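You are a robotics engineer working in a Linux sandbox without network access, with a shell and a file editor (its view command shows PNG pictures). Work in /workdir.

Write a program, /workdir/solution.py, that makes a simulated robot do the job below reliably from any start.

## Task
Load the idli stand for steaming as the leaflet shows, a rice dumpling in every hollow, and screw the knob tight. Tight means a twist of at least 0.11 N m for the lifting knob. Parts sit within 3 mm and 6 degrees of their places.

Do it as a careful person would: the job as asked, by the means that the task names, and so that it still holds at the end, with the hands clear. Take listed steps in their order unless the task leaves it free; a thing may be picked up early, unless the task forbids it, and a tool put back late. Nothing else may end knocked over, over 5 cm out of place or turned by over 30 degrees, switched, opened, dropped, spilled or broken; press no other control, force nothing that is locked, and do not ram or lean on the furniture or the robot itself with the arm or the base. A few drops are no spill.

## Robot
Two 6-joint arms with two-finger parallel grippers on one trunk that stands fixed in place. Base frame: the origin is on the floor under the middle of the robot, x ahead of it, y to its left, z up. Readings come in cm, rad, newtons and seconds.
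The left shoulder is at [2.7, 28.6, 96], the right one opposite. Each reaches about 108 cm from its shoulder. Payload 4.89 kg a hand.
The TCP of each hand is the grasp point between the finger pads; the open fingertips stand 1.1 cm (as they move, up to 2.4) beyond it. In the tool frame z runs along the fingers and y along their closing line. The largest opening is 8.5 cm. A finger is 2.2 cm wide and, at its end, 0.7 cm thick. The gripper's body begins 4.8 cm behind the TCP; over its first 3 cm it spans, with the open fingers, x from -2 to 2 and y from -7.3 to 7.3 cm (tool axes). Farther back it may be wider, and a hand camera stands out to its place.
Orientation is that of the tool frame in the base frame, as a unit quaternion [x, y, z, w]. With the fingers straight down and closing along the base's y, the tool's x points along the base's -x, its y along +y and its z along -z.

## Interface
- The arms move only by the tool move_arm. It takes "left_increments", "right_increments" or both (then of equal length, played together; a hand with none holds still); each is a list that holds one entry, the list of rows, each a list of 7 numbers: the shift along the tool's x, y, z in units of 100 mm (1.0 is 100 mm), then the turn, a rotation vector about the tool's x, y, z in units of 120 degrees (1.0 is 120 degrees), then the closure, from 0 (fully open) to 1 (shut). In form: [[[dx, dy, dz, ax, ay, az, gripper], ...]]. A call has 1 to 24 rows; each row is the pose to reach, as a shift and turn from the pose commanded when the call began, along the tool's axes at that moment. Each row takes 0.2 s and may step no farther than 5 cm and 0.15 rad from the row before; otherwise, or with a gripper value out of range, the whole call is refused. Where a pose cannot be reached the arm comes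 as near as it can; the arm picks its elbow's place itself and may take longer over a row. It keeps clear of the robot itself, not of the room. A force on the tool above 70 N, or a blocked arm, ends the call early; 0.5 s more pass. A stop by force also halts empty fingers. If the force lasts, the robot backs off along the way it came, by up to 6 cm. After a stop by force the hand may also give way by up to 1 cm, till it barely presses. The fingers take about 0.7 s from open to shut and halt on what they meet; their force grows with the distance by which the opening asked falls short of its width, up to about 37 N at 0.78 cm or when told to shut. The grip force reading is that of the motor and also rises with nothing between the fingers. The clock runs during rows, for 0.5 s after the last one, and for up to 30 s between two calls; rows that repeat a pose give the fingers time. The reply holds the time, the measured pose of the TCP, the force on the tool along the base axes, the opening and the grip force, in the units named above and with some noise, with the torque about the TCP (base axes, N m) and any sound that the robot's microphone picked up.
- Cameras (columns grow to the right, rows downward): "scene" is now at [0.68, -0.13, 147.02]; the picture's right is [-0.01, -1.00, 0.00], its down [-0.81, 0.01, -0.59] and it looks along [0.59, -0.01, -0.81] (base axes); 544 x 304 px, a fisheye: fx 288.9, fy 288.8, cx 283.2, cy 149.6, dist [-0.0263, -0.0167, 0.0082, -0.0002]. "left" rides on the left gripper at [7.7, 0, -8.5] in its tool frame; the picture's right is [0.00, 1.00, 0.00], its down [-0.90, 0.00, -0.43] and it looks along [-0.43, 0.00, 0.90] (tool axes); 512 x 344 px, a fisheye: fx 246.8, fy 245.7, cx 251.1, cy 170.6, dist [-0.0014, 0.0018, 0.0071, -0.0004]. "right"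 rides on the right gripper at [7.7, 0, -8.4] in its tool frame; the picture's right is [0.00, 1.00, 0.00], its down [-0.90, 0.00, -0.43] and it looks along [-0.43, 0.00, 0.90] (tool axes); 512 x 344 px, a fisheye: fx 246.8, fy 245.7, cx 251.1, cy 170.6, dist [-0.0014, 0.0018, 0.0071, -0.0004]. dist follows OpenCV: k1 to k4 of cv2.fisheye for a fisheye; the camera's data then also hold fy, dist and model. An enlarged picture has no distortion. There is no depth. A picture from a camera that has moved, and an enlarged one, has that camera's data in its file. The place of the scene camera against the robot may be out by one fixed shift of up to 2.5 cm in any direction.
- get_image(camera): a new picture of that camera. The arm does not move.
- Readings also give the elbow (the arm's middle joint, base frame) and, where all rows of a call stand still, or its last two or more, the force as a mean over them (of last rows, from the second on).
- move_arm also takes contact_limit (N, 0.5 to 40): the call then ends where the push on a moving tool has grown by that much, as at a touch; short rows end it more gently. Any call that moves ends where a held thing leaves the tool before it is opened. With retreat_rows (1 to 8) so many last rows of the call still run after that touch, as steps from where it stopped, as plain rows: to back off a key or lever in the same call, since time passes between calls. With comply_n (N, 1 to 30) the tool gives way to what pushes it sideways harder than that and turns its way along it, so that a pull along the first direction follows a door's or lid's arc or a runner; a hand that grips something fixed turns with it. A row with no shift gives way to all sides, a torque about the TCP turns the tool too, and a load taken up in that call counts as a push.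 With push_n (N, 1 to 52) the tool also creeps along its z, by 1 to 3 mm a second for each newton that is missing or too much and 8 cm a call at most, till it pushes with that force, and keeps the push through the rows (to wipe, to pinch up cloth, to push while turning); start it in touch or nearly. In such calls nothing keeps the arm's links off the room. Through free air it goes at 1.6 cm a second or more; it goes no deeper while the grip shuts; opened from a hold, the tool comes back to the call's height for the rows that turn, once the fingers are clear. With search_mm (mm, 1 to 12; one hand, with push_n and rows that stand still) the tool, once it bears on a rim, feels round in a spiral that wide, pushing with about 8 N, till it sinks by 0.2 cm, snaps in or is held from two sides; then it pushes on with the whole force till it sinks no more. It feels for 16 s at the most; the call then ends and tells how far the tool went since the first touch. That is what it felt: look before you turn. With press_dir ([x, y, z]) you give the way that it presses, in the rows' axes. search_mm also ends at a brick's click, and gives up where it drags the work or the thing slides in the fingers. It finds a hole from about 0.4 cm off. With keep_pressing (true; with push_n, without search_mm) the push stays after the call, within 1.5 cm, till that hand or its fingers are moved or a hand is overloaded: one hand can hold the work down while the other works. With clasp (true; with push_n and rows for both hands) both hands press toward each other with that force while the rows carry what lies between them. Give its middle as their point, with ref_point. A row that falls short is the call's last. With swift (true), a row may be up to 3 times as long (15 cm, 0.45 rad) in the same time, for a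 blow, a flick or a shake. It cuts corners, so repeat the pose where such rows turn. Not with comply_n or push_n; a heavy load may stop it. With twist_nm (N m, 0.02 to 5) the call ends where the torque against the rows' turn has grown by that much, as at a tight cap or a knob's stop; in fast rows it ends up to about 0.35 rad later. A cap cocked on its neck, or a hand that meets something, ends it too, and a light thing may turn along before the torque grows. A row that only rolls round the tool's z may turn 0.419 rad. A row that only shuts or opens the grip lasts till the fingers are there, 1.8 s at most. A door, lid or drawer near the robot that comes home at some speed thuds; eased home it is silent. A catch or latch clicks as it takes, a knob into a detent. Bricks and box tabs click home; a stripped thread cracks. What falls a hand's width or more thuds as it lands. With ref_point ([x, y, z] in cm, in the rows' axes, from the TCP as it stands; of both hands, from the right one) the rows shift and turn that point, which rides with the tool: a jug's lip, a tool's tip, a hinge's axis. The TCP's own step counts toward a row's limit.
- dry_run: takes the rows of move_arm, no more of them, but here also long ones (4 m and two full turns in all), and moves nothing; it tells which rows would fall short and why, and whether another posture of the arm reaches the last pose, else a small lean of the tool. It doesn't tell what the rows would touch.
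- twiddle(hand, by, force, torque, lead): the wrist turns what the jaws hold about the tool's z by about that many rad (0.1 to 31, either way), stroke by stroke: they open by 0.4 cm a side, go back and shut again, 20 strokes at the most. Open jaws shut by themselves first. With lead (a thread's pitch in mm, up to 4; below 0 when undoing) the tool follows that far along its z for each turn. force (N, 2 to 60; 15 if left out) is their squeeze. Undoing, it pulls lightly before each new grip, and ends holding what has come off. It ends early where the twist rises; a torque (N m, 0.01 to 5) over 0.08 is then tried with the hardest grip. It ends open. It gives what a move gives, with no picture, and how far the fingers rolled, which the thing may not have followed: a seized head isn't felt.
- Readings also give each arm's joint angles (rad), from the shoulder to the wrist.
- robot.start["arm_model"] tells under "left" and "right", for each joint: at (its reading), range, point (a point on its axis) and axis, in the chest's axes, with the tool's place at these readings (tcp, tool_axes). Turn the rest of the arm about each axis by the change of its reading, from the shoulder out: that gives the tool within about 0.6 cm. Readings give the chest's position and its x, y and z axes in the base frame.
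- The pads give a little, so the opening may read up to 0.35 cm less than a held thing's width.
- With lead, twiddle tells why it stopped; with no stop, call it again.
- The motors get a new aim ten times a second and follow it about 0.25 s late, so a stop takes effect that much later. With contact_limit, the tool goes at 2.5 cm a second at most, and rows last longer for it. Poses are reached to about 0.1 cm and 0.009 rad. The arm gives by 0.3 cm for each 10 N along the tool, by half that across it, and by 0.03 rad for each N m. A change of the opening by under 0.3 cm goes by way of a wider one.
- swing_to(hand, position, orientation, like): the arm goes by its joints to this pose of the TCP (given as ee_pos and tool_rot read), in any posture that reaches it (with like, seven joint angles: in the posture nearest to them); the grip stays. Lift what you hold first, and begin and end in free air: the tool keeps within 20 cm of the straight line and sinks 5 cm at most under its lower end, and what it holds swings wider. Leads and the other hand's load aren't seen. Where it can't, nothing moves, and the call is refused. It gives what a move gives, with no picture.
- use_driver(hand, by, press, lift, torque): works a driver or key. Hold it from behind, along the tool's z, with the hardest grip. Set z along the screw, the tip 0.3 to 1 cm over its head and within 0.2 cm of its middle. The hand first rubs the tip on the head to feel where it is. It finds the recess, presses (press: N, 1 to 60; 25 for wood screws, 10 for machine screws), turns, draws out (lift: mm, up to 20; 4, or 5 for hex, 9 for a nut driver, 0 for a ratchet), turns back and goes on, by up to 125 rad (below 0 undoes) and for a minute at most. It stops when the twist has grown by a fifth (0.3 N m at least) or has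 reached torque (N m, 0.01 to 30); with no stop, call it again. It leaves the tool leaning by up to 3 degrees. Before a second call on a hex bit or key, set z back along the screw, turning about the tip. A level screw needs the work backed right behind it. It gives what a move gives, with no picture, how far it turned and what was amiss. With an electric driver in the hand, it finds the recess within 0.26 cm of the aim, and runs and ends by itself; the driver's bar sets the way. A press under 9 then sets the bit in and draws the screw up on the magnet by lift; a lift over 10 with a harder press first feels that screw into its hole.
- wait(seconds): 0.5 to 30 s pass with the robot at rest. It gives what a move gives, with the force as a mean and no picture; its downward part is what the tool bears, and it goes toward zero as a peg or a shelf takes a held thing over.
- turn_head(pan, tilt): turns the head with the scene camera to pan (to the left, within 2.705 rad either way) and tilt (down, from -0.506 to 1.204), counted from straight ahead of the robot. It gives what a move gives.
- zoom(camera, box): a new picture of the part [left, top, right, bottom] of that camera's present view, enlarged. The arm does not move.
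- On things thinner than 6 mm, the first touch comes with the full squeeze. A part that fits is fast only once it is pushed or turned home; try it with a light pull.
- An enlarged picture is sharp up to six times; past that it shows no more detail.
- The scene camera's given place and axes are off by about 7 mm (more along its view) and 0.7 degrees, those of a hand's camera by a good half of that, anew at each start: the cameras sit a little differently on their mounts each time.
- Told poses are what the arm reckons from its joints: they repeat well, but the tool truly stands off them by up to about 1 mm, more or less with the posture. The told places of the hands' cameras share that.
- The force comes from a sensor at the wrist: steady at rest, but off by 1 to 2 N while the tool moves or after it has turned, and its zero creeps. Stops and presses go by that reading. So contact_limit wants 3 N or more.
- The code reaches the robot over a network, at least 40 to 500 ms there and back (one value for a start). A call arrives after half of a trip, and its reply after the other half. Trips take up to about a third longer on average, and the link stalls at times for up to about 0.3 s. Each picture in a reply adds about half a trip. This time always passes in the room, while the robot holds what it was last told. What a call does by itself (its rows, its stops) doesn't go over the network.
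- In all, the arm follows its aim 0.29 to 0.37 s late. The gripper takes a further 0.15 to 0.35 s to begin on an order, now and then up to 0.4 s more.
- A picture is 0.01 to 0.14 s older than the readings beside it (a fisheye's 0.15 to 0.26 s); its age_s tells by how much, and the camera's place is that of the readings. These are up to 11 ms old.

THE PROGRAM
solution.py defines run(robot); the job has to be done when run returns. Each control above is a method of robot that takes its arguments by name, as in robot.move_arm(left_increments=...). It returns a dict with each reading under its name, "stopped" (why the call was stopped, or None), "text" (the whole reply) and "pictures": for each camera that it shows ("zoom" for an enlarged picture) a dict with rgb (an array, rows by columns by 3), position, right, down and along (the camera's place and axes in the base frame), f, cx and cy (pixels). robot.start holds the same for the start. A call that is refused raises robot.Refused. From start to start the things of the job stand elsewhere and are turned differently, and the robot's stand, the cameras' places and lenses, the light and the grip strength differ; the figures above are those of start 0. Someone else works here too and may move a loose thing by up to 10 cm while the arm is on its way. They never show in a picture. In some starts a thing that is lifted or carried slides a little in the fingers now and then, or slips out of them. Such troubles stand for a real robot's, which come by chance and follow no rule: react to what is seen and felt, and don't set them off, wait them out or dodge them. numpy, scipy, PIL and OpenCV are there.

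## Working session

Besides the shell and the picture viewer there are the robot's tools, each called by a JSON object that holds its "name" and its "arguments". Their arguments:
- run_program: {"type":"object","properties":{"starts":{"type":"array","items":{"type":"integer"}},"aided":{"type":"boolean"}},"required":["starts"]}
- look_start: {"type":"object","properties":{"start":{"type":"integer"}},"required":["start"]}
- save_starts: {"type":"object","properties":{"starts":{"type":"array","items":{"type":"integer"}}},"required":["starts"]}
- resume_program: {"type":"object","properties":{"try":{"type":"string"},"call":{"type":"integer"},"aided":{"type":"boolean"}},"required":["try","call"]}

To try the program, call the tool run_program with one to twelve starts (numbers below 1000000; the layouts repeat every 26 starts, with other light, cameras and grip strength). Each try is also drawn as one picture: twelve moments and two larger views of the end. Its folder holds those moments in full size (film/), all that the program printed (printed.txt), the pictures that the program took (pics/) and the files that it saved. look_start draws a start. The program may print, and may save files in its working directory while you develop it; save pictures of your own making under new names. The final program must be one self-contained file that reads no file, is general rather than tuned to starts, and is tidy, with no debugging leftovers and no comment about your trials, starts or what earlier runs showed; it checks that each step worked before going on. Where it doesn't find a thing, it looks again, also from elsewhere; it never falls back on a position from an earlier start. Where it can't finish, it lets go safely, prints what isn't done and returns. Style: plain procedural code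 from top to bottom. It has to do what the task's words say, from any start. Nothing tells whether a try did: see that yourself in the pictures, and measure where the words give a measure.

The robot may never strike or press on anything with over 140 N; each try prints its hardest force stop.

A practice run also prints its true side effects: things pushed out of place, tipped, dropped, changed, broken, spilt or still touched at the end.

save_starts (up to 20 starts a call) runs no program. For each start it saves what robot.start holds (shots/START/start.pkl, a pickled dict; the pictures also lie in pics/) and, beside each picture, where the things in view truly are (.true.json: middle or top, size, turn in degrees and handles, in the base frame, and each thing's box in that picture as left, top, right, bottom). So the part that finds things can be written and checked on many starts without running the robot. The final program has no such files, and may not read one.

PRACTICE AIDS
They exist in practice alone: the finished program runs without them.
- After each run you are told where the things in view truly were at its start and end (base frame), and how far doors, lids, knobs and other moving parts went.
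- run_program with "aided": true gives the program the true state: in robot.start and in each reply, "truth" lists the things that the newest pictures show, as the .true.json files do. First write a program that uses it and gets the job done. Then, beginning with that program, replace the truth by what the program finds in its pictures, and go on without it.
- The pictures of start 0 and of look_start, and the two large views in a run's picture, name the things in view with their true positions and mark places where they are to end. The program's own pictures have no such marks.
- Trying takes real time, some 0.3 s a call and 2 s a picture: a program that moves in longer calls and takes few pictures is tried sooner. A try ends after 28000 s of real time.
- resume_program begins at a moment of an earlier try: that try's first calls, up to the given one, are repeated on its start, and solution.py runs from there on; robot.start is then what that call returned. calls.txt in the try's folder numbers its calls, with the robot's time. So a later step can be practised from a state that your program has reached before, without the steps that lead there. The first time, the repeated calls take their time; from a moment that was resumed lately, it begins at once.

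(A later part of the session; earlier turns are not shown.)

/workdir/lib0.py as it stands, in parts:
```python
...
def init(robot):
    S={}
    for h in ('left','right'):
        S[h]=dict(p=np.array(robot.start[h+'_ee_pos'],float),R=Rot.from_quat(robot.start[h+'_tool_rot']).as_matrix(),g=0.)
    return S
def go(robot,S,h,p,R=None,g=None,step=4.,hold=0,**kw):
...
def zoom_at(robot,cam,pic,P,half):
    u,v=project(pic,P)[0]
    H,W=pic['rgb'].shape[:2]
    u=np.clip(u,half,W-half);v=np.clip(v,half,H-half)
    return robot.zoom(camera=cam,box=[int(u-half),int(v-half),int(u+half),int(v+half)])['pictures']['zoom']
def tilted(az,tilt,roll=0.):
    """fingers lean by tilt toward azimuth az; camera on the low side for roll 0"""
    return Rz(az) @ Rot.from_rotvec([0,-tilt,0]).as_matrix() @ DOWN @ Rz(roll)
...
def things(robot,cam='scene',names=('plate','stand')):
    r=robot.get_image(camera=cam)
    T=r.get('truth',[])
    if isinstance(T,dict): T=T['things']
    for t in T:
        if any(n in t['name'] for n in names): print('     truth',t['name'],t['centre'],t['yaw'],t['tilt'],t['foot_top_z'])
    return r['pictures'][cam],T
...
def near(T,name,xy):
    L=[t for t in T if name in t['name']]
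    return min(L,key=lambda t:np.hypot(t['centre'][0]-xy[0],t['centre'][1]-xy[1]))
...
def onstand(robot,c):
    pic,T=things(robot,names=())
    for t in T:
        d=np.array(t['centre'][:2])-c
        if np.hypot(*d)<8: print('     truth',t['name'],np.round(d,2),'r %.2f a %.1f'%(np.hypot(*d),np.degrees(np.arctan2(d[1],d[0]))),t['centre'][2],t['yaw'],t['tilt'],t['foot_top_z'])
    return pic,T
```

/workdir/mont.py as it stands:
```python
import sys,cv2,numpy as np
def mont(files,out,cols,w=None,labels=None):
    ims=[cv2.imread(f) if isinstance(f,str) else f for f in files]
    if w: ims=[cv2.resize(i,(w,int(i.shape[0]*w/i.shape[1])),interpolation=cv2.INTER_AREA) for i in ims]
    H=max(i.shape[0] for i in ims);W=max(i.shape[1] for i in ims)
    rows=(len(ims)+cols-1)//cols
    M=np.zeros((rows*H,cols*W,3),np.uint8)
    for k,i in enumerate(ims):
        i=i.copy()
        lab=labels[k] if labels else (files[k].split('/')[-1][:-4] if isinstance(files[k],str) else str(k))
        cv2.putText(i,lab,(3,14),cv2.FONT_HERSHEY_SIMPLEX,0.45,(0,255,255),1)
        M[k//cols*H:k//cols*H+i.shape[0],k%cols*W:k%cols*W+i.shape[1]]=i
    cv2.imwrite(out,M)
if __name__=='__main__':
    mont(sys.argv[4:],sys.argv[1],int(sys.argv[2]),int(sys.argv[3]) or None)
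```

{"name": "resume_program", "arguments": {"try": "runs/006_start0", "call": 48, "aided": true}}

```text
start 0: the program ran to its end; ended at 141 s after 74 calls; force stops 0; side effects: none; picture: runs/007_start0/film.png
truly, at the start (base frame, cm): stand foot middle [78.2, -12.8, 81.5], turned 0.0 degrees; idli plate middle [76.3, 6.4, 75.4], turned -96.0 degrees; rice dumpling middle [68.5, -7.2, 75.7], turned -178.0 degrees; rice dumpling middle [87.9, -57.2, 75.7], turned -89.0 degrees; rice dumpling middle [91.3, -43.6, 75.7], turned -179.0 degrees; brass spacer middle [90.1, -15.9, 74.9], turned -62.0 degrees; idli plate middle [76.8, 31.4, 75.4], turned 23.0 degrees; rice dumpling middle [96.3, -23.0, 75.7], turned 149.0 degrees; rice dumpling middle [82.4, -46.0, 76.1], turned 20.0 degrees; rice dumpling middle [66.4, -49.2, 75.7], turned 100.0 degrees; brass spacer middle [82.8, -26.2, 74.9], turned 144.0 degrees; idli plate middle [95.5, 1.0, 75.4], turned -87.0 degrees; rice dumpling middle [71.6, -41.6, 76.1], turned -178.0 degrees; rice dumpling middle [104.9, -47.5, 75.7], turned 132.0 degrees; rice dumpling middle [77.5, -57.3, 75.7], turned -102.0 degrees; lifting knob middle [101.5, -32.6, 75.7], turned -138.0 degrees
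truly, at the end (base frame, cm): stand foot middle [78.2, -12.8, 81.5], turned 0.0 degrees; idli plate middle [78.2, -12.9, 77.0], turned -92.0 degrees; rice dumpling middle [73.6, -12.8, 77.6], turned 165.0 degrees; rice dumpling middle [87.9, -57.2, 75.7], turned -89.0 degrees; rice dumpling middle [91.3, -43.6, 75.7], turned -179.0 degrees; brass spacer middle [90.1, -15.9, 74.9], turned -62.0 degrees; idli plate middle [76.8, 31.4, 75.4], turned 23.0 degrees; rice dumpling middle [96.3, -23.0, 75.7], turned 149.0 degrees; rice dumpling middle [80.6, -8.8, 77.7], turned 1.0 degrees; rice dumpling middle [66.4, -49.2, 75.7], turned 100.0 degrees; brass spacer middle [78.3, -12.9, 79.3], turned -162.0 degrees; idli plate middle [95.5, 1.0, 75.4], turned -87.0 degrees; rice dumpling middle [80.6, -16.8, 77.7], turned -104.0 degrees; rice dumpling middle [104.9, -47.5, 75.7], turned 132.0 degrees; rice dumpling middle [77.5, -57.3, 75.7], turned -102.0 degrees; lifting knob middle [101.5, -32.6, 75.7], turned -138.0 degrees
.0 77.6 165.0 0 [75.9, 79.3]
     truth rice dumpling [2.4 4. ] r 4.66 a 59.0 77.7 1.0 8 [75.7, 79.7]
     truth brass spacer [ 0.1 -0.1] r 0.14 a -45.0 84.0 -162.0 1 [83.0, 84.9]
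     truth rice dumpling [ 2.4 -4. ] r 4.66 a -59.0 77.7 -104.0 6 [75.7, 79.6]
stopped stopped in row 6 (right hand): the force on the tool changed by as much as was asked; the commanded pose now lies on the row's line, as far along as the tool got
right cmd [ 78.21 -13.09  80.3 ] got [78.08, -13.1, 81.17] [-0.44, 0.859, 0.12, 0.233] F [-0.7, 0.9, -0.1] w 2.07 36.6 t 134.1
   134.1 stopped in row 6 (right hand): the force on the tool changed by as much as was asked; the commanded pose now lies on the row's line, as far along as the tool got [78.08, -13.1, 81.17] [-0.44, 0.859, 0.12, 0.233] F [-0.7, 0.9, -0.1] T [-0.02, 0.02, -0.01] w 2.07 36.6 q [0.086, 0.77, 0.0, 1.599, 2.733, 1.176, -0.787]
     truth stand foot [0. 0.] r 0.00 a 0.0 81.5 0.0 0 [74.0, 89.1]
     truth idli plate [ 0.  -0.1] r 0.10 a -90.0 77.0 -92.0 0 [75.6, 78.4]
     truth rice dumpling [-4.6  0. ] r 4.60 a 180.0 77.6 165.0 0 [75.9, 79.2]
     truth rice dumpling [2.4 4. ] r 4.66 a 59.0 77.7 1.0 8 [75.7, 79.7]
     truth brass spacer [ 0.1 -0.1] r 0.14 a -45.0 79.4 -162.0 1 [78.4, 80.3]
     truth rice dumpling [ 2.4 -4. ] r 4.66 a -59.0 77.7 -104.0 6 [75.7, 79.6]
right cmd [ 78.08 -13.1   81.17] got [78.19, -13.07, 81.19] [-0.436, 0.863, 0.116, 0.228] F [0.1, -0.1, -0.4] w 2.97 0.2 t 136.0
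   136.0 None [78.19, -13.07, 81.19] [-0.436, 0.863, 0.116, 0.228] F [0.1, -0.1, -0.4] T [0.05, 0.0, -0.01] w 2.97 0.2 q [0.089, 0.77, 0.0, 1.59, 2.719, 1.189, -0.777]
right cmd [ 78.08 -13.1   97.17] got [78.22, -13.06, 97.18] [-0.436, 0.863, 0.116, 0.228] F [0.2, -0.1, -0.5] w 2.97 0.1 t 137.7
   137.7 None [78.22, -13.06, 97.18] [-0.436, 0.863, 0.116, 0.228] F [0.2, -0.1, -0.5] T [0.06, 0.0, -0.01] w 2.97 0.1 q [0.089, 0.55, 0.0, 1.485, 2.395, 1.19, -0.777]
right cmd [ 60. -40. 100.] got [60.01, -39.81, 100.12] [-0.436, 0.862, 0.117, 0.229] F [-0.1, 0.2, -0.2] w 2.97 0.0 t 140.3
     truth stand foot [0. 0.] r 0.00 a 0.0 81.5 0.0 0 [74.0, 89.1]
     truth idli plate [ 0.  -0.1] r 0.10 a -90.0 77.0 -92.0 0 [75.6, 78.4]
     truth rice dumpling [-4.6  0. ] r 4.60 a 180.0 77.6 165.0 0 [75.9, 79.2]
     truth rice dumpling [2.4 4. ] r 4.66 a 59.0 77.7 1.0 8 [75.7, 79.7]
     truth brass spacer [ 0.1 -0.1] r 0.14 a -45.0 79.3 -162.0 0 [78.4, 80.3]
     truth rice dumpling [ 2.4 -4. ] r 4.66 a -59.0 77.7 -104.0 6 [75.7, 79.6]
```

```bash
cd /workdir; grep -v "^right cmd" runs/007_start0/printed.txt | sed 's/stopped in row.*tool got/STOP/; s/ q \[.*//' | cut -c1-170 | head -75; cd runs/007_start0/pics; ls *.png | tr '\n' ' '; python3 ../../../mont.py /workdir/pics/m1.png 3 0 *_zoom.png $(ls *_right.png | tail -6)
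```

```text
left cmd [ 50.  40. 108.] got [50.01, 40.03, 108.1] [0.001, 1.0, 0.0, 0.003] F [-0.2, -0.3, -0.4] w 3.87 0.0 t 51.2
[array([ 73.72465147, -12.32962192]), array([ 80.03031489, -16.91095456]), array([80.84503364, -9.15942353])]
   57.6 None [68.15, -7.4, 76.81] [-0.17, 0.967, 0.032, 0.188] F [-1.1, -0.3, -0.2] T [0.02, -0.18, 0.01] w 5.91 0.0
   59.7 None [68.14, -7.4, 76.81] [-0.17, 0.967, 0.032, 0.188] F [-0.8, -0.2, -0.1] T [0.0, -0.13, 0.01] w 3.51 10.8
   61.5 None [68.12, -7.42, 96.78] [-0.17, 0.966, 0.033, 0.19] F [-0.5, -0.3, -1.0] T [0.03, -0.11, 0.01] w 3.51 11.5
stopped STOP
   67.0 STOP [73.39, -12.3, 79.0] [-0.001, 0.981, 0.002, 0.193] F [0.0, -0.2, -0.2] T [0.06, -0.03, 0.03] w 3.51 11.3
     truth stand foot [0. 0.] r 0.00 a 0.0 81.5 0.0 0 [74.0, 89.1]
     truth idli plate [0. 0.] r 0.00 a 0.0 77.1 -97.0 3 [75.1, 79.0]
     truth rice dumpling [-4.4  0.4] r 4.42 a 174.8 77.9 162.0 1 [76.2, 79.6]
   69.4 None [73.3, -12.4, 79.05] [-0.001, 0.982, -0.002, 0.189] F [0.0, -0.2, -0.6] T [0.03, -0.02, 0.01] w 4.71 0.1
   71.1 None [73.33, -12.32, 94.95] [-0.001, 0.982, -0.002, 0.189] F [0.2, 0.2, -0.5] T [-0.02, 0.01, -0.02] w 4.71 0.0
     truth stand foot [0. 0.] r 0.00 a 0.0 81.5 0.0 0 [74.0, 89.1]
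     truth idli plate [ 0.  -0.1] r 0.10 a -90.0 77.1 -97.0 3 [75.1, 79.0]
     truth rice dumpling [-4.6  0.4] r 4.62 a 175.0 77.4 161.0 3 [75.6, 79.2]
   77.3 None [71.0, -41.57, 77.35] [0.086, 0.978, -0.021, 0.188] F [-0.1, 0.1, -0.3] T [-0.01, -0.02, 0.01] w 6.0 0.0
   79.5 None [70.99, -41.56, 77.35] [0.086, 0.978, -0.021, 0.189] F [0.1, -0.3, -0.1] T [0.06, 0.0, 0.02] w 3.48 20.3
   81.3 None [71.03, -41.48, 97.36] [0.086, 0.978, -0.021, 0.188] F [-0.2, -0.3, -1.1] T [0.02, -0.04, 0.01] w 3.48 20.5
stopped STOP
   87.9 STOP [80.39, -17.38, 78.99] [-0.489, 0.852, 0.093, 0.164] F [0.2, 0.0, 1.4] T [0.05, 0.01, 0.03] w 3.48 20.7
     truth stand foot [0. 0.] r 0.00 a 0.0 81.5 0.0 0 [74.0, 89.1]
     truth idli plate [0. 0.] r 0.00 a 0.0 77.1 -96.0 4 [75.0, 79.1]
     truth rice dumpling [-4.5  0.3] r 4.51 a 176.2 77.8 162.0 4 [76.0, 79.6]
     truth rice dumpling [ 2.5 -4.1] r 4.80 a -58.6 77.7 -109.0 2 [76.0, 79.5]
   89.6 None [80.27, -17.36, 79.04] [-0.491, 0.85, 0.097, 0.165] F [0.0, -0.2, -0.5] T [0.07, 0.0, 0.01] w 4.71 0.0
   91.2 None [80.38, -17.38, 94.99] [-0.491, 0.85, 0.097, 0.165] F [-0.5, -0.1, -0.7] T [0.05, -0.09, -0.04] w 4.71 0.1
     truth stand foot [0. 0.] r 0.00 a 0.0 81.5 0.0 0 [74.0, 89.1]
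     truth idli plate [0. 0.] r 0.00 a 0.0 77.0 -97.0 3 [75.2, 78.9]
     truth rice dumpling [-4.6  0.4] r 4.62 a 175.0 77.5 161.0 3 [75.8, 79.3]
     truth rice dumpling [ 1.5 -4.6] r 4.84 a -71.9 77.6 -108.0 32 [74.9, 80.3]
   97.5 None [81.92, -45.92, 77.26] [0.084, 0.978, -0.017, 0.188] F [0.4, -1.9, 0.0] T [0.29, 0.09, 0.11] w 5.91 0.1
   99.8 None [81.95, -45.94, 77.22] [0.084, 0.978, -0.017, 0.188] F [0.2, -1.8, 0.1] T [0.29, 0.07, 0.11] w 3.45 36.8
   101.6 None [81.99, -45.96, 97.2] [0.084, 0.979, -0.017, 0.188] F [0.1, -1.8, -0.8] T [0.29, 0.03, 0.1] w 3.45 36.6
stopped STOP
   108.4 STOP [80.47, -8.26, 79.09] [0.335, 0.923, -0.066, 0.178] F [0.0, 0.0, 1.2] T [-0.01, -0.02, -0.02] w 3.45 36.3
     truth stand foot [0. 0.] r 0.00 a 0.0 81.5 0.0 0 [74.0, 89.1]
     truth idli plate [0. 0.] r 0.00 a 0.0 77.0 -97.0 3 [75.1, 79.0]
     truth rice dumpling [-4.5  0.5] r 4.53 a 173.7 77.7 160.0 3 [76.0, 79.5]
     truth rice dumpling [2.7 4.1] r 4.91 a 56.6 77.9 -10.0 0 [76.3, 79.6]
     truth rice dumpling [ 2.1 -4.1] r 4.61 a -62.9 77.8 -108.0 6 [76.0, 79.7]
   110.2 None [80.47, -8.24, 79.14] [0.335, 0.923, -0.066, 0.177] F [0.5, 0.9, 0.9] T [-0.02, -0.01, -0.02] w 4.71 0.2
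   111.8 None [80.4, -8.25, 95.05] [0.335, 0.923, -0.064, 0.18] F [-0.4, 0.2, -0.5] T [-0.07, -0.06, -0.02] w 4.71 0.0
     truth stand foot [0. 0.] r 0.00 a 0.0 81.5 0.0 0 [74.0, 89.1]
     truth idli plate [ 0.  -0.1] r 0.10 a -90.0 77.0 -93.0 0 [75.6, 78.4]
     truth rice dumpling [-4.6  0. ] r 4.60 a 180.0 77.6 165.0 0 [75.9, 79.2]
     truth rice dumpling [2.4 4. ] r 4.66 a 59.0 77.7 1.0 9 [75.7, 79.7]
     truth rice dumpling [ 2.4 -4. ] r 4.66 a -59.0 77.7 -104.0 7 [75.7, 79.6]
   117.5 None [82.49, -26.22, 76.8] [0.0, 0.966, 0.002, 0.257] F [-0.5, 0.9, -0.2] T [-0.14, -0.1, -0.08] w 4.23 0.0
   120.0 None [82.48, -26.22, 76.77] [0.0, 0.966, 0.002, 0.257] F [-0.7, 0.7, 0.0] T [-0.12, -0.12, -0.06] w 2.07 37.4
   121.8 None [82.53, -26.23, 93.78] [0.0, 0.966, 0.002, 0.257] F [-0.5, 1.1, -1.6] T [-0.16, -0.16, -0.11] w 2.07 36.8
     truth brass spacer [90.1, -15.9, 74.9] -62.0 0 [74.0, 75.9]
     truth brass spacer [82.9, -26.3, 92.0] 144.0 0 [91.0, 92.9]
   124.5 None [78.12, -13.12, 92.78] [-0.439, 0.859, 0.119, 0.234] F [-1.1, 1.5, -1.3] T [-0.18, -0.26, -0.17] w 2.07 36.8
     truth brass spacer [90.1, -15.9, 74.9] -62.0 0 [74.0, 75.9]
     truth brass spacer [78.3, -12.9, 90.9] -162.0 1 [90.0, 91.9]
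   126.5 None [78.1, -13.1, 91.23] [-0.44, 0.859, 0.12, 0.233] F [-2.2, 1.4, 0.5] T [-0.13, 0.03, -0.04] w 2.07 36.8
     truth stand foot [0. 0.] r 0.00 a 0.0 81.5 0.0 0 [74.0, 89.1]
     truth idli plate [ 0.  -0.1] r 0.10 a -90.0 77.0 -93.0 0 [75.6, 78.4]
     truth rice dumpling [-4.6  0. ] r 4.60 a 180.0 77.6 165.0 0 [75.9, 79.2]
     truth rice dumpling [2.4 4. ] r 4.66 a 59.0 77.7 1.0 9 [75.7, 79.7]
     truth brass spacer [ 0.1 -0.1] r 0.14 a -45.0 89.4 -162.0 1 [88.4, 90.4]
     truth rice dumpling [ 2.4 -4. ] r 4.66 a -59.0 77.7 -104.0 7 [75.7, 79.6]
   128.2 None [78.16, -13.07, 89.82] [-0.44, 0.859, 0.12, 0.233] F [-3.0, 1.1, 0.5] T [0.02, 0.07, 0.0] w 2.07 37.0
     truth stand foot [0.1 0. ] r 0.10 a 0.0 81.5 0.0 0 [74.0, 89.1]
     truth idli plate [ 0.  -0.1] r 0.10 a -90.0 77.0 -93.0 0 [75.6, 78.5]
     truth rice dumpling [-4.6  0. ] r 4.60 a 180.0 77.6 165.0 0 [75.9, 79.3]
     truth rice dumpling [2.4 4. ] r 4.66 a 59.0 77.7 1.0 9 [75.7, 79.7]
     truth brass spacer [ 0.1 -0.1] r 0.14 a -45.0 88.0 -162.0 1 [87.0, 88.9]
     truth rice dumpling [ 2.4 -4. ] r 4.66 a -59.0 77.7 -104.0 6 [75.8, 79.6]
   130.9 None [78.11, -13.11, 85.81] [-0.439, 0.859, 0.12, 0.232] F [-3.5, 0.2, 0.6] T [0.04, 0.12, 0.04] w 2.07 37.0
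     truth stand foot [0. 0.] r 0.00 a 0.0 81.5 0.0 0 [74.0, 89.1]
     truth idli plate [ 0.  -0.1] r 0.10 a -90.0 77.0 -92.0 0 [75.6, 78.4]
     truth rice dumpling [-4.6  0. ] r 4.60 a 180.0 77.6 165.0 0 [75.9, 79.3]
     truth rice dumpling [2.4 4. ] r 4.66 a 59.0 77.7 1.0 8 [75.7, 79.7]
     truth brass spacer [ 0.1 -0.1] r 0.14 a -45.0 84.0 -162.0 1 [83.0, 84.9]
057_zoom.png 062_right.png 067_right.png 068_zoom.png 073_scene.png 076_scene.png 077_right.png 080_right.png 085_right.png 086_zoom.png 091_scene.png 094_scene.png 095_right.png 098_right.png 103_right.png 104_zoom.png 109_scene.png 112_scene.png 113_right.png 116_right.png 121_right.png 122_zoom.png 124_right.png 125_zoom.png 128_scene.png 130_scene.png 132_scene.png 134_scene.png 135_right.png 139_scene.png 140_zoom.png 
```

View /workdir/pics/m1.png

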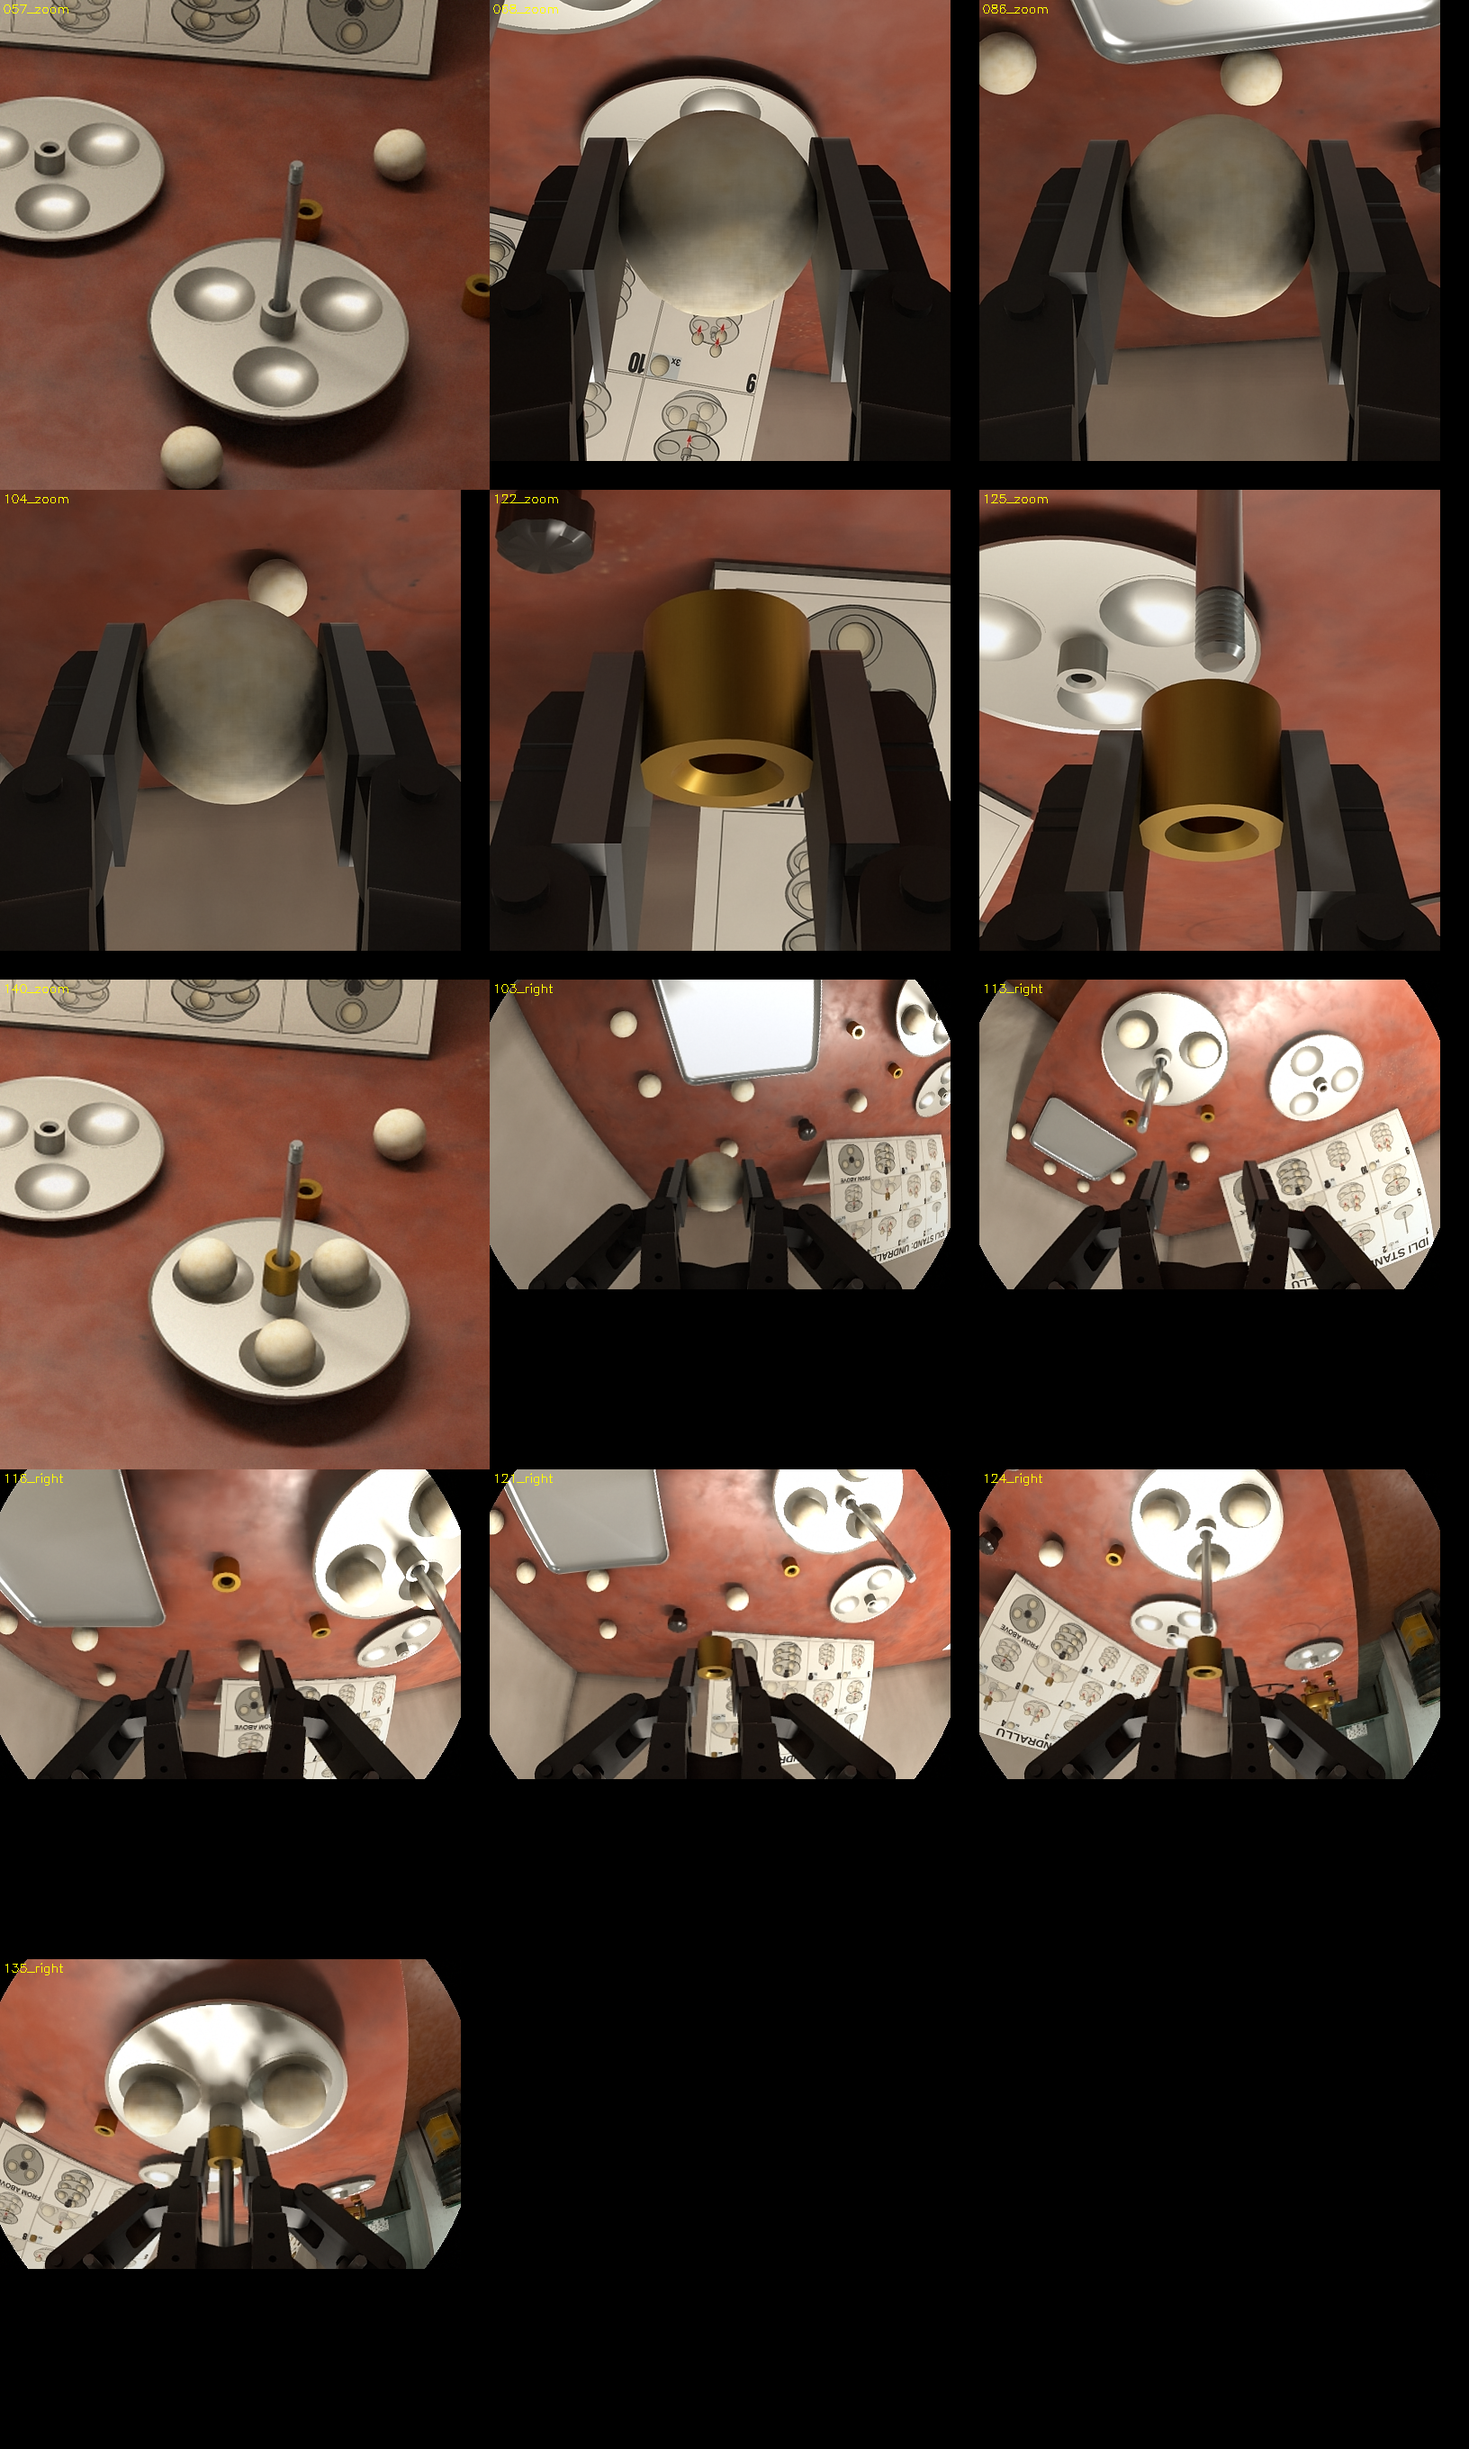

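```bash
cd /workdir; tail -2 runs/007_start0/calls.txt; sed -i "s/^    print(h,'cmd'.*//" lib0.py; cat >> lib0.py <<'EOF'
def show(r,h):
    print('  ',r['time'],(r['stopped'] or '')[:60],r[h+'_ee_pos'],'F',r[h+'_wrist_force'],'T',r[h+'_ft_torque'],'w',r[h+'_grip_width'],r[h+'_grasp_force'])
def thread(robot,S,h,C,src,zc,az0,az1,th,seat):
    R=tilted(np.radians(az0),np.radians(th))
    tcp=np.array([*src,zc])-2.37*R[:,2]-1.1*R[:,0]
    go(robot,S,h,tcp+[-4,0,20],R,g=0.5)
    go(robot,S,h,tcp+[0,0,7],R)
    go(robot,S,h,tcp,R)
    show(go(robot,S,h,tcp,R,g=1,hold=3),h)
    go(robot,S,h,tcp+[0,0,16.5],R)
    R=tilted(np.radians(az1),np.radians(th))
    tcp=np.array([*C,zc])-2.37*R[:,2]-1.1*R[:,0]
    go(robot,S,h,tcp+[0,0,16.5],R)
    show(go(robot,S,h,tcp+[0,0,16],R),h)
    show(go(robot,S,h,tcp+[0,0,seat-74-0.5],R,step=1,contact_limit=6),h)
    go(robot,S,h,S[h]['p'],R,g=0.65,hold=2)
    go(robot,S,h,S[h]['p']+[0,0,12],R)
    go(robot,S,h,[60,30 if h=='left' else -40,102],R)
    onstand(robot,C)
EOF
cat lib0.py > solution.py; cat >> solution.py <<'EOF'
def run(robot):
    S=init(robot); S['left']['g']=0.55; S['right']['g']=0.65
    C=np.array([78.2,-12.8])
    thread(robot,S,'left',C,[76.8,31.4],75.25,-30,-25,30,80.3)
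    thread(robot,S,'right',C,[90.1,-15.9],74.2,-25,0,20,83.1)
    thread(robot,S,'left',C,[95.5,1.0],75.25,-10,-15,30,85.0)
    h='right'
    # knob: tilted pick, set down nearer, upright pick
    R=tilted(np.radians(0),np.radians(28))
    tcp=np.array([101.5,-32.6,76.6])-1.2*R[:,2]
    go(robot,S,h,tcp+[-3,0,12],R,g=0.3)
    go(robot,S,h,tcp+[0,0,6],R)
    go(robot,S,h,tcp,R)
    show(go(robot,S,h,tcp,R,g=1,hold=3),h)
    go(robot,S,h,tcp+[0,0,5],R)
    pic,T=things(robot,h,('knob',))
    zoom_at(robot,h,pic,tcp+1.2*R[:,2]+[0,0,4],60)
    tcp=tcp+[-16,4,0]
    go(robot,S,h,tcp+[0,0,5],R)
    show(go(robot,S,h,tcp+[0,0,-0.3],R,contact_limit=4),h)
    go(robot,S,h,S[h]['p'],R,g=0.3,hold=2)
    go(robot,S,h,tcp+[0,0,8],R)
    R=tilted(0,0)
    go(robot,S,h,[85.5,-28.6,84],R)
    pic,T=things(robot,h,('knob',))
    k=np.array(near(T,'knob',[85,-28])['centre'])
    go(robot,S,h,[k[0],k[1],77.7],R)
    show(go(robot,S,h,S[h]['p'],R,g=1,hold=3),h)
    go(robot,S,h,[k[0],k[1],95],R)
    pic,T=things(robot,h,('knob',))
    zoom_at(robot,h,pic,[k[0],k[1],93],60)
    show(go(robot,S,h,[*C,94],R),h)
    pic,T=things(robot,h,('knob',))
    zoom_at(robot,h,pic,[*C,91],60)
    r=go(robot,S,h,[*C,90.5],R,step=0.3,contact_limit=5);show(r,h);print(r['text'][-300:])
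    onstand(robot,C)
    pic,T=things(robot,h,('knob',))
    zoom_at(robot,h,pic,[*C,90],60)
EOF
```

```text
121 140.5 s get_image
122 140.8 s zoom
```

{"name": "resume_program", "arguments": {"try": "runs/007_start0", "call": 122, "aided": true}}

```text
start 0: the program ran to its end; ended at 240 s after 61 calls; force stops 0; side effects: idli knob is still touched; picture: runs/008_start0/film.png
truly, at the start (base frame, cm): stand foot middle [78.2, -12.8, 81.5], turned 0.0 degrees; idli plate middle [76.3, 6.4, 75.4], turned -96.0 degrees; rice dumpling middle [68.5, -7.2, 75.7], turned -178.0 degrees; rice dumpling middle [87.9, -57.2, 75.7], turned -89.0 degrees; rice dumpling middle [91.3, -43.6, 75.7], turned -179.0 degrees; brass spacer middle [90.1, -15.9, 74.9], turned -62.0 degrees; idli plate middle [76.8, 31.4, 75.4], turned 23.0 degrees; rice dumpling middle [96.3, -23.0, 75.7], turned 149.0 degrees; rice dumpling middle [82.4, -46.0, 76.1], turned 20.0 degrees; rice dumpling middle [66.4, -49.2, 75.7], turned 100.0 degrees; brass spacer middle [82.8, -26.2, 74.9], turned 144.0 degrees; idli plate middle [95.5, 1.0, 75.4], turned -87.0 degrees; rice dumpling middle [71.6, -41.6, 76.1], turned -178.0 degrees; rice dumpling middle [104.9, -47.5, 75.7], turned 132.0 degrees; rice dumpling middle [77.5, -57.3, 75.7], turned -102.0 degrees; lifting knob middle [101.5, -32.6, 75.7], turned -138.0 degrees
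truly, at the end (base frame, cm): stand foot middle [78.2, -12.8, 81.5], turned 0.0 degrees; idli plate middle [78.2, -12.9, 77.0], turned -92.0 degrees; rice dumpling middle [73.6, -12.9, 77.6], turned 166.0 degrees; rice dumpling middle [87.9, -57.2, 75.7], turned -89.0 degrees; rice dumpling middle [91.2, -43.6, 75.7], turned -179.0 degrees; brass spacer middle [78.2, -12.9, 84.0], turned -25.0 degrees; idli plate middle [78.2, -12.9, 81.7], turned 28.0 degrees; rice dumpling middle [96.3, -23.0, 75.7], turned 149.0 degrees; rice dumpling middle [80.4, -8.8, 77.6], turned 8.0 degrees; rice dumpling middle [66.4, -49.2, 75.7], turned 100.0 degrees; brass spacer middle [78.2, -12.8, 79.3], turned -144.0 degrees; idli plate middle [78.2, -12.8, 86.4], turned -84.0 degrees; rice dumpling middle [80.6, -16.8, 77.6], turned -110.0 degrees; rice dumpling middle [104.9, -47.5, 75.7], turned 132.0 degrees; rice dumpling middle [77.5, -57.3, 75.7], turned -102.0 degrees; lifting knob middle [78.2, -12.8, 90.3], turned -138.0 degrees
0 6 [75.7, 79.6]
     truth brass spacer [0. 0.] r 0.00 a 0.0 79.3 -144.0 0 [78.4, 80.3]
     truth idli plate [0. 0.] r 0.00 a 0.0 86.4 -84.0 0 [85.0, 87.8]
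     truth rice dumpling [ 2.4 -4. ] r 4.66 a -59.0 77.7 -110.0 6 [75.7, 79.6]
   216.9  [100.68, -32.61, 77.53] F [-0.4, -0.4, 0.6] T [0.04, -0.05, 0.04] w 3.36 37.0
     truth lifting knob [101.5, -32.7, 80.7] -138.0 0 [78.9, 82.5]
stopped stopped in row 2 (right hand): the force on the tool changed by as much as was asked; the commanded pose now lies on the row's line, as far along as the tool got
   223.7 stopped in row 2 (right hand): the force on the tool changed [84.76, -28.56, 77.53] F [-0.2, -0.3, 1.1] T [0.02, -0.04, 0.04] w 3.36 36.8
     truth lifting knob [85.6, -28.6, 75.7] -138.0 0 [74.0, 77.5]
   232.2  [85.55, -28.6, 77.66] F [0.1, 0.9, 0.2] T [-0.11, -0.01, -0.02] w 3.36 37.3
     truth lifting knob [85.6, -28.7, 93.0] -138.0 0 [91.3, 94.8]
   236.3  [78.13, -12.84, 94.01] F [0.2, 0.6, 0.0] T [-0.06, -0.01, -0.02] w 3.36 36.9
     truth lifting knob [78.2, -12.9, 92.1] -138.0 0 [90.4, 93.9]
stopped stopped in row 9 (right hand): the force on the tool changed by as much as was asked; the commanded pose now lies on the row's line, as far along as the tool got
   239.2 stopped in row 9 (right hand): the force on the tool changed [78.19, -12.79, 92.18] F [-0.2, 0.9, 1.4] T [-0.07, -0.04, 0.0] w 3.36 36.5
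3.142]
chest position: [-0.01, -0.0, 96.01]
chest axes: [[1.0, 0.0, 0.0], [0.0, 1.0, 0.0], [0.0, 0.0, 1.0]]
head pan, tilt: [-0.002, 0.75]
stopped in row 9 (right hand): the force on the tool changed by as much as was asked; the commanded pose now lies on the row's line, as far along as the tool got
     truth stand foot [0. 0.] r 0.00 a 0.0 81.5 0.0 0 [74.0, 89.1]
     truth idli plate [ 0.  -0.1] r 0.10 a -90.0 77.0 -92.0 0 [75.6, 78.4]
     truth rice dumpling [-4.6 -0.1] r 4.60 a -178.8 77.6 166.0 0 [75.9, 79.2]
     truth brass spacer [ 0.  -0.1] r 0.10 a -90.0 84.0 -25.0 0 [83.1, 85.0]
     truth idli plate [ 0.  -0.1] r 0.10 a -90.0 81.7 28.0 0 [80.3, 83.1]
     truth rice dumpling [2.2 4. ] r 4.57 a 61.2 77.7 8.0 6 [75.7, 79.6]
     truth brass spacer [0. 0.] r 0.00 a 0.0 79.3 -144.0 0 [78.4, 80.3]
     truth idli plate [0. 0.] r 0.00 a 0.0 86.4 -84.0 0 [85.0, 87.8]
     truth rice dumpling [ 2.4 -4. ] r 4.66 a -59.0 77.6 -110.0 6 [75.7, 79.6]
     truth lifting knob [0. 0.] r 0.00 a 0.0 90.3 -138.0 0 [88.5, 92.0]
     truth lifting knob [78.2, -12.8, 90.3] -138.0 0 [88.5, 92.0]
```

```bash
cd /workdir; tail -1 runs/008_start0/calls.txt; cat lib0.py > solution.py; cat >> solution.py <<'EOF'
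def run(robot):
    S=init(robot); S['left']['g']=0.55; S['right']['g']=1
    C=np.array([78.2,-12.8]); h='right'
    for k in range(6):
        r=robot.twiddle(hand=h,by=12,force=15,torque=0.16,lead=1.25)
        show(r,h); print(r['stopped'],'|',r['text'].split('head pan')[1], [k for k in r.keys() if 'left' not in k and 'right' not in k])
        pic,T=things(robot,names=('knob','stand','plate'))
    pic,T=things(robot,h,('knob',))
    zoom_at(robot,h,pic,[*C,90],60)
EOF
```

```text
183 239.9 s zoom
```

{"name": "resume_program", "arguments": {"try": "runs/008_start0", "call": 183, "aided": true}}

```text
start 0: the program ran to its end; ended at 452 s after 14 calls; force stops 0; side effects: none; picture: runs/009_start0/film.png
truly, at the start (base frame, cm): stand foot middle [78.2, -12.8, 81.5], turned 0.0 degrees; idli plate middle [76.3, 6.4, 75.4], turned -96.0 degrees; rice dumpling middle [68.5, -7.2, 75.7], turned -178.0 degrees; rice dumpling middle [87.9, -57.2, 75.7], turned -89.0 degrees; rice dumpling middle [91.3, -43.6, 75.7], turned -179.0 degrees; brass spacer middle [90.1, -15.9, 74.9], turned -62.0 degrees; idli plate middle [76.8, 31.4, 75.4], turned 23.0 degrees; rice dumpling middle [96.3, -23.0, 75.7], turned 149.0 degrees; rice dumpling middle [82.4, -46.0, 76.1], turned 20.0 degrees; rice dumpling middle [66.4, -49.2, 75.7], turned 100.0 degrees; brass spacer middle [82.8, -26.2, 74.9], turned 144.0 degrees; idli plate middle [95.5, 1.0, 75.4], turned -87.0 degrees; rice dumpling middle [71.6, -41.6, 76.1], turned -178.0 degrees; rice dumpling middle [104.9, -47.5, 75.7], turned 132.0 degrees; rice dumpling middle [77.5, -57.3, 75.7], turned -102.0 degrees; lifting knob middle [101.5, -32.6, 75.7], turned -138.0 degrees
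truly, at the end (base frame, cm): stand foot middle [78.5, -12.9, 81.5], turned -4.0 degrees; idli plate middle [78.4, -13.0, 77.0], turned -95.0 degrees; rice dumpling middle [73.9, -12.7, 77.6], turned 163.0 degrees; rice dumpling middle [87.9, -57.2, 75.7], turned -89.0 degrees; rice dumpling middle [91.2, -43.6, 75.7], turned -179.0 degrees; brass spacer middle [78.4, -12.9, 84.0], turned -29.0 degrees; idli plate middle [78.4, -13.0, 81.7], turned 25.0 degrees; rice dumpling middle [96.3, -23.0, 75.7], turned 149.0 degrees; rice dumpling middle [80.9, -9.2, 77.6], turned 5.0 degrees; rice dumpling middle [66.4, -49.2, 75.7], turned 100.0 degrees; brass spacer middle [78.4, -12.9, 79.3], turned -148.0 degrees; idli plate middle [78.4, -12.9, 86.4], turned -88.0 degrees; rice dumpling middle [80.5, -17.0, 77.6], turned -113.0 degrees; rice dumpling middle [104.9, -47.5, 75.7], turned 132.0 degrees; rice dumpling middle [77.5, -57.3, 75.7], turned -102.0 degrees; lifting knob middle [78.5, -12.9, 89.5], turned -167.0 degrees
idli plate [78.3, -13.0, 81.7] 27.0 0 [80.3, 83.1]
     truth idli plate [78.3, -12.9, 86.4] -85.0 0 [85.0, 87.8]
     truth lifting knob [78.3, -12.9, 89.6] -40.0 0 [87.8, 91.3]
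   424.1 the twist at the wrist rose to the torque asked for [78.33, -12.88, 91.64] F [-0.1, 1.3, 0.3] T [-0.2, -0.01, -0.02] w 4.92 0.1
the twist at the wrist rose to the torque asked for | , tilt: [-0.002, 0.75]
fingers rolled: 1.833
strokes: 3
stopped: the twist at the wrist rose to the torque asked for ['stopped', 'text', 'time', 'chest position', 'chest axes', 'head pan, tilt', 'fingers rolled', 'strokes', 'truth', 'pictures']
     truth stand foot [78.5, -12.9, 81.5] -4.0 0 [74.0, 89.1]
     truth idli plate [78.4, -13.0, 77.0] -95.0 0 [75.6, 78.4]
     truth idli plate [78.4, -12.9, 81.7] 25.0 0 [80.3, 83.1]
     truth idli plate [78.4, -12.9, 86.4] -88.0 0 [85.0, 87.8]
     truth lifting knob [78.5, -12.9, 89.5] -163.0 0 [87.8, 91.3]
   437.8 the twist at the wrist rose to the torque asked for [78.33, -12.88, 91.66] F [0.0, 0.7, -0.2] T [-0.12, -0.01, -0.03] w 4.92 0.1
the twist at the wrist rose to the torque asked for | , tilt: [-0.002, 0.75]
fingers rolled: 0.0
strokes: 2
stopped: the twist at the wrist rose to the torque asked for ['stopped', 'text', 'time', 'chest position', 'chest axes', 'head pan, tilt', 'fingers rolled', 'strokes', 'truth', 'pictures']
     truth stand foot [78.5, -12.9, 81.5] -4.0 0 [74.0, 89.1]
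     truth idli plate [78.4, -13.0, 77.0] -95.0 0 [75.6, 78.4]
     truth idli plate [78.4, -13.0, 81.7] 25.0 0 [80.3, 83.1]
     truth idli plate [78.4, -12.9, 86.4] -88.0 0 [85.0, 87.8]
     truth lifting knob [78.5, -12.9, 89.5] -165.0 0 [87.8, 91.3]
   451.4 the twist at the wrist rose to the torque asked for [78.33, -12.89, 91.69] F [-0.1, 1.0, -0.4] T [-0.17, -0.02, -0.03] w 5.04 0.1
the twist at the wrist rose to the torque asked for | , tilt: [-0.002, 0.75]
fingers rolled: 0.0
strokes: 2
stopped: the twist at the wrist rose to the torque asked for ['stopped', 'text', 'time', 'chest position', 'chest axes', 'head pan, tilt', 'fingers rolled', 'strokes', 'truth', 'pictures']
     truth stand foot [78.5, -12.9, 81.5] -4.0 0 [74.0, 89.1]
     truth idli plate [78.4, -13.0, 77.0] -95.0 0 [75.6, 78.4]
     truth idli plate [78.4, -13.0, 81.7] 25.0 0 [80.3, 83.1]
     truth idli plate [78.4, -12.9, 86.4] -88.0 0 [85.0, 87.8]
     truth lifting knob [78.5, -12.9, 89.5] -167.0 0 [87.8, 91.3]
     truth lifting knob [78.5, -12.9, 89.5] -167.0 0 [87.8, 91.3]
```

```bash
cd /workdir; grep -v "idli plate" runs/009_start0/printed.txt | cut -c1-170 | head -28; cd runs/009_start0/pics; ls *.png | tr '\n' ' '; python3 ../../../mont.py /workdir/pics/m1.png 3 0 $(ls *_zoom.png | tail -1) $(ls ../../008_start0/pics/*_zoom.png | tail -4) $(ls *_right.png | tail -1)
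```

```text
   296.6  [78.21, -12.72, 91.97] F [-0.1, 0.7, 0.4] T [-0.14, -0.02, -0.02] w 4.92 0.0
None | , tilt: [-0.002, 0.75]
fingers rolled: 12.008
strokes: 6 ['stopped', 'text', 'time', 'chest position', 'chest axes', 'head pan, tilt', 'fingers rolled', 'strokes', 'truth', 'pictures']
     truth stand foot [78.2, -12.8, 81.5] 0.0 0 [74.0, 89.1]
     truth lifting knob [78.2, -12.8, 90.0] -105.0 0 [88.3, 91.8]
   341.4  [78.17, -12.77, 91.75] F [0.4, -1.7, -1.3] T [0.3, 0.14, 0.05] w 4.92 0.0
None | , tilt: [-0.002, 0.75]
fingers rolled: 12.008
strokes: 5 ['stopped', 'text', 'time', 'chest position', 'chest axes', 'head pan, tilt', 'fingers rolled', 'strokes', 'truth', 'pictures']
     truth stand foot [78.2, -12.8, 81.5] 0.0 0 [74.0, 89.1]
     truth lifting knob [78.2, -12.8, 89.8] -73.0 0 [88.1, 91.6]
   397.3  [78.38, -12.92, 91.64] F [-0.1, -1.3, -1.2] T [0.22, 0.05, 0.04] w 4.92 0.1
None | , tilt: [-0.002, 0.75]
fingers rolled: 12.008
strokes: 5 ['stopped', 'text', 'time', 'chest position', 'chest axes', 'head pan, tilt', 'fingers rolled', 'strokes', 'truth', 'pictures']
     truth stand foot [78.3, -12.9, 81.5] -2.0 0 [74.0, 89.1]
     truth lifting knob [78.3, -12.9, 89.6] -40.0 0 [87.8, 91.3]
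   424.1 the twist at the wrist rose to the torque asked for [78.33, -12.88, 91.64] F [-0.1, 1.3, 0.3] T [-0.2, -0.01, -0.02] w 4.92 0.1
the twist at the wrist rose to the torque asked for | , tilt: [-0.002, 0.75]
fingers rolled: 1.833
strokes: 3
stopped: the twist at the wrist rose to the torque asked for ['stopped', 'text', 'time', 'chest position', 'chest axes', 'head pan, tilt', 'fingers rolled', 'strokes', 't
     truth stand foot [78.5, -12.9, 81.5] -4.0 0 [74.0, 89.1]
     truth lifting knob [78.5, -12.9, 89.5] -163.0 0 [87.8, 91.3]
   437.8 the twist at the wrist rose to the torque asked for [78.33, -12.88, 91.66] F [0.0, 0.7, -0.2] T [-0.12, -0.01, -0.03] w 4.92 0.1
the twist at the wrist rose to the torque asked for | , tilt: [-0.002, 0.75]
fingers rolled: 0.0
219_zoom.png 222_scene.png 225_scene.png 228_scene.png 231_scene.png 233_scene.png 235_scene.png 236_right.png 237_zoom.png 
```

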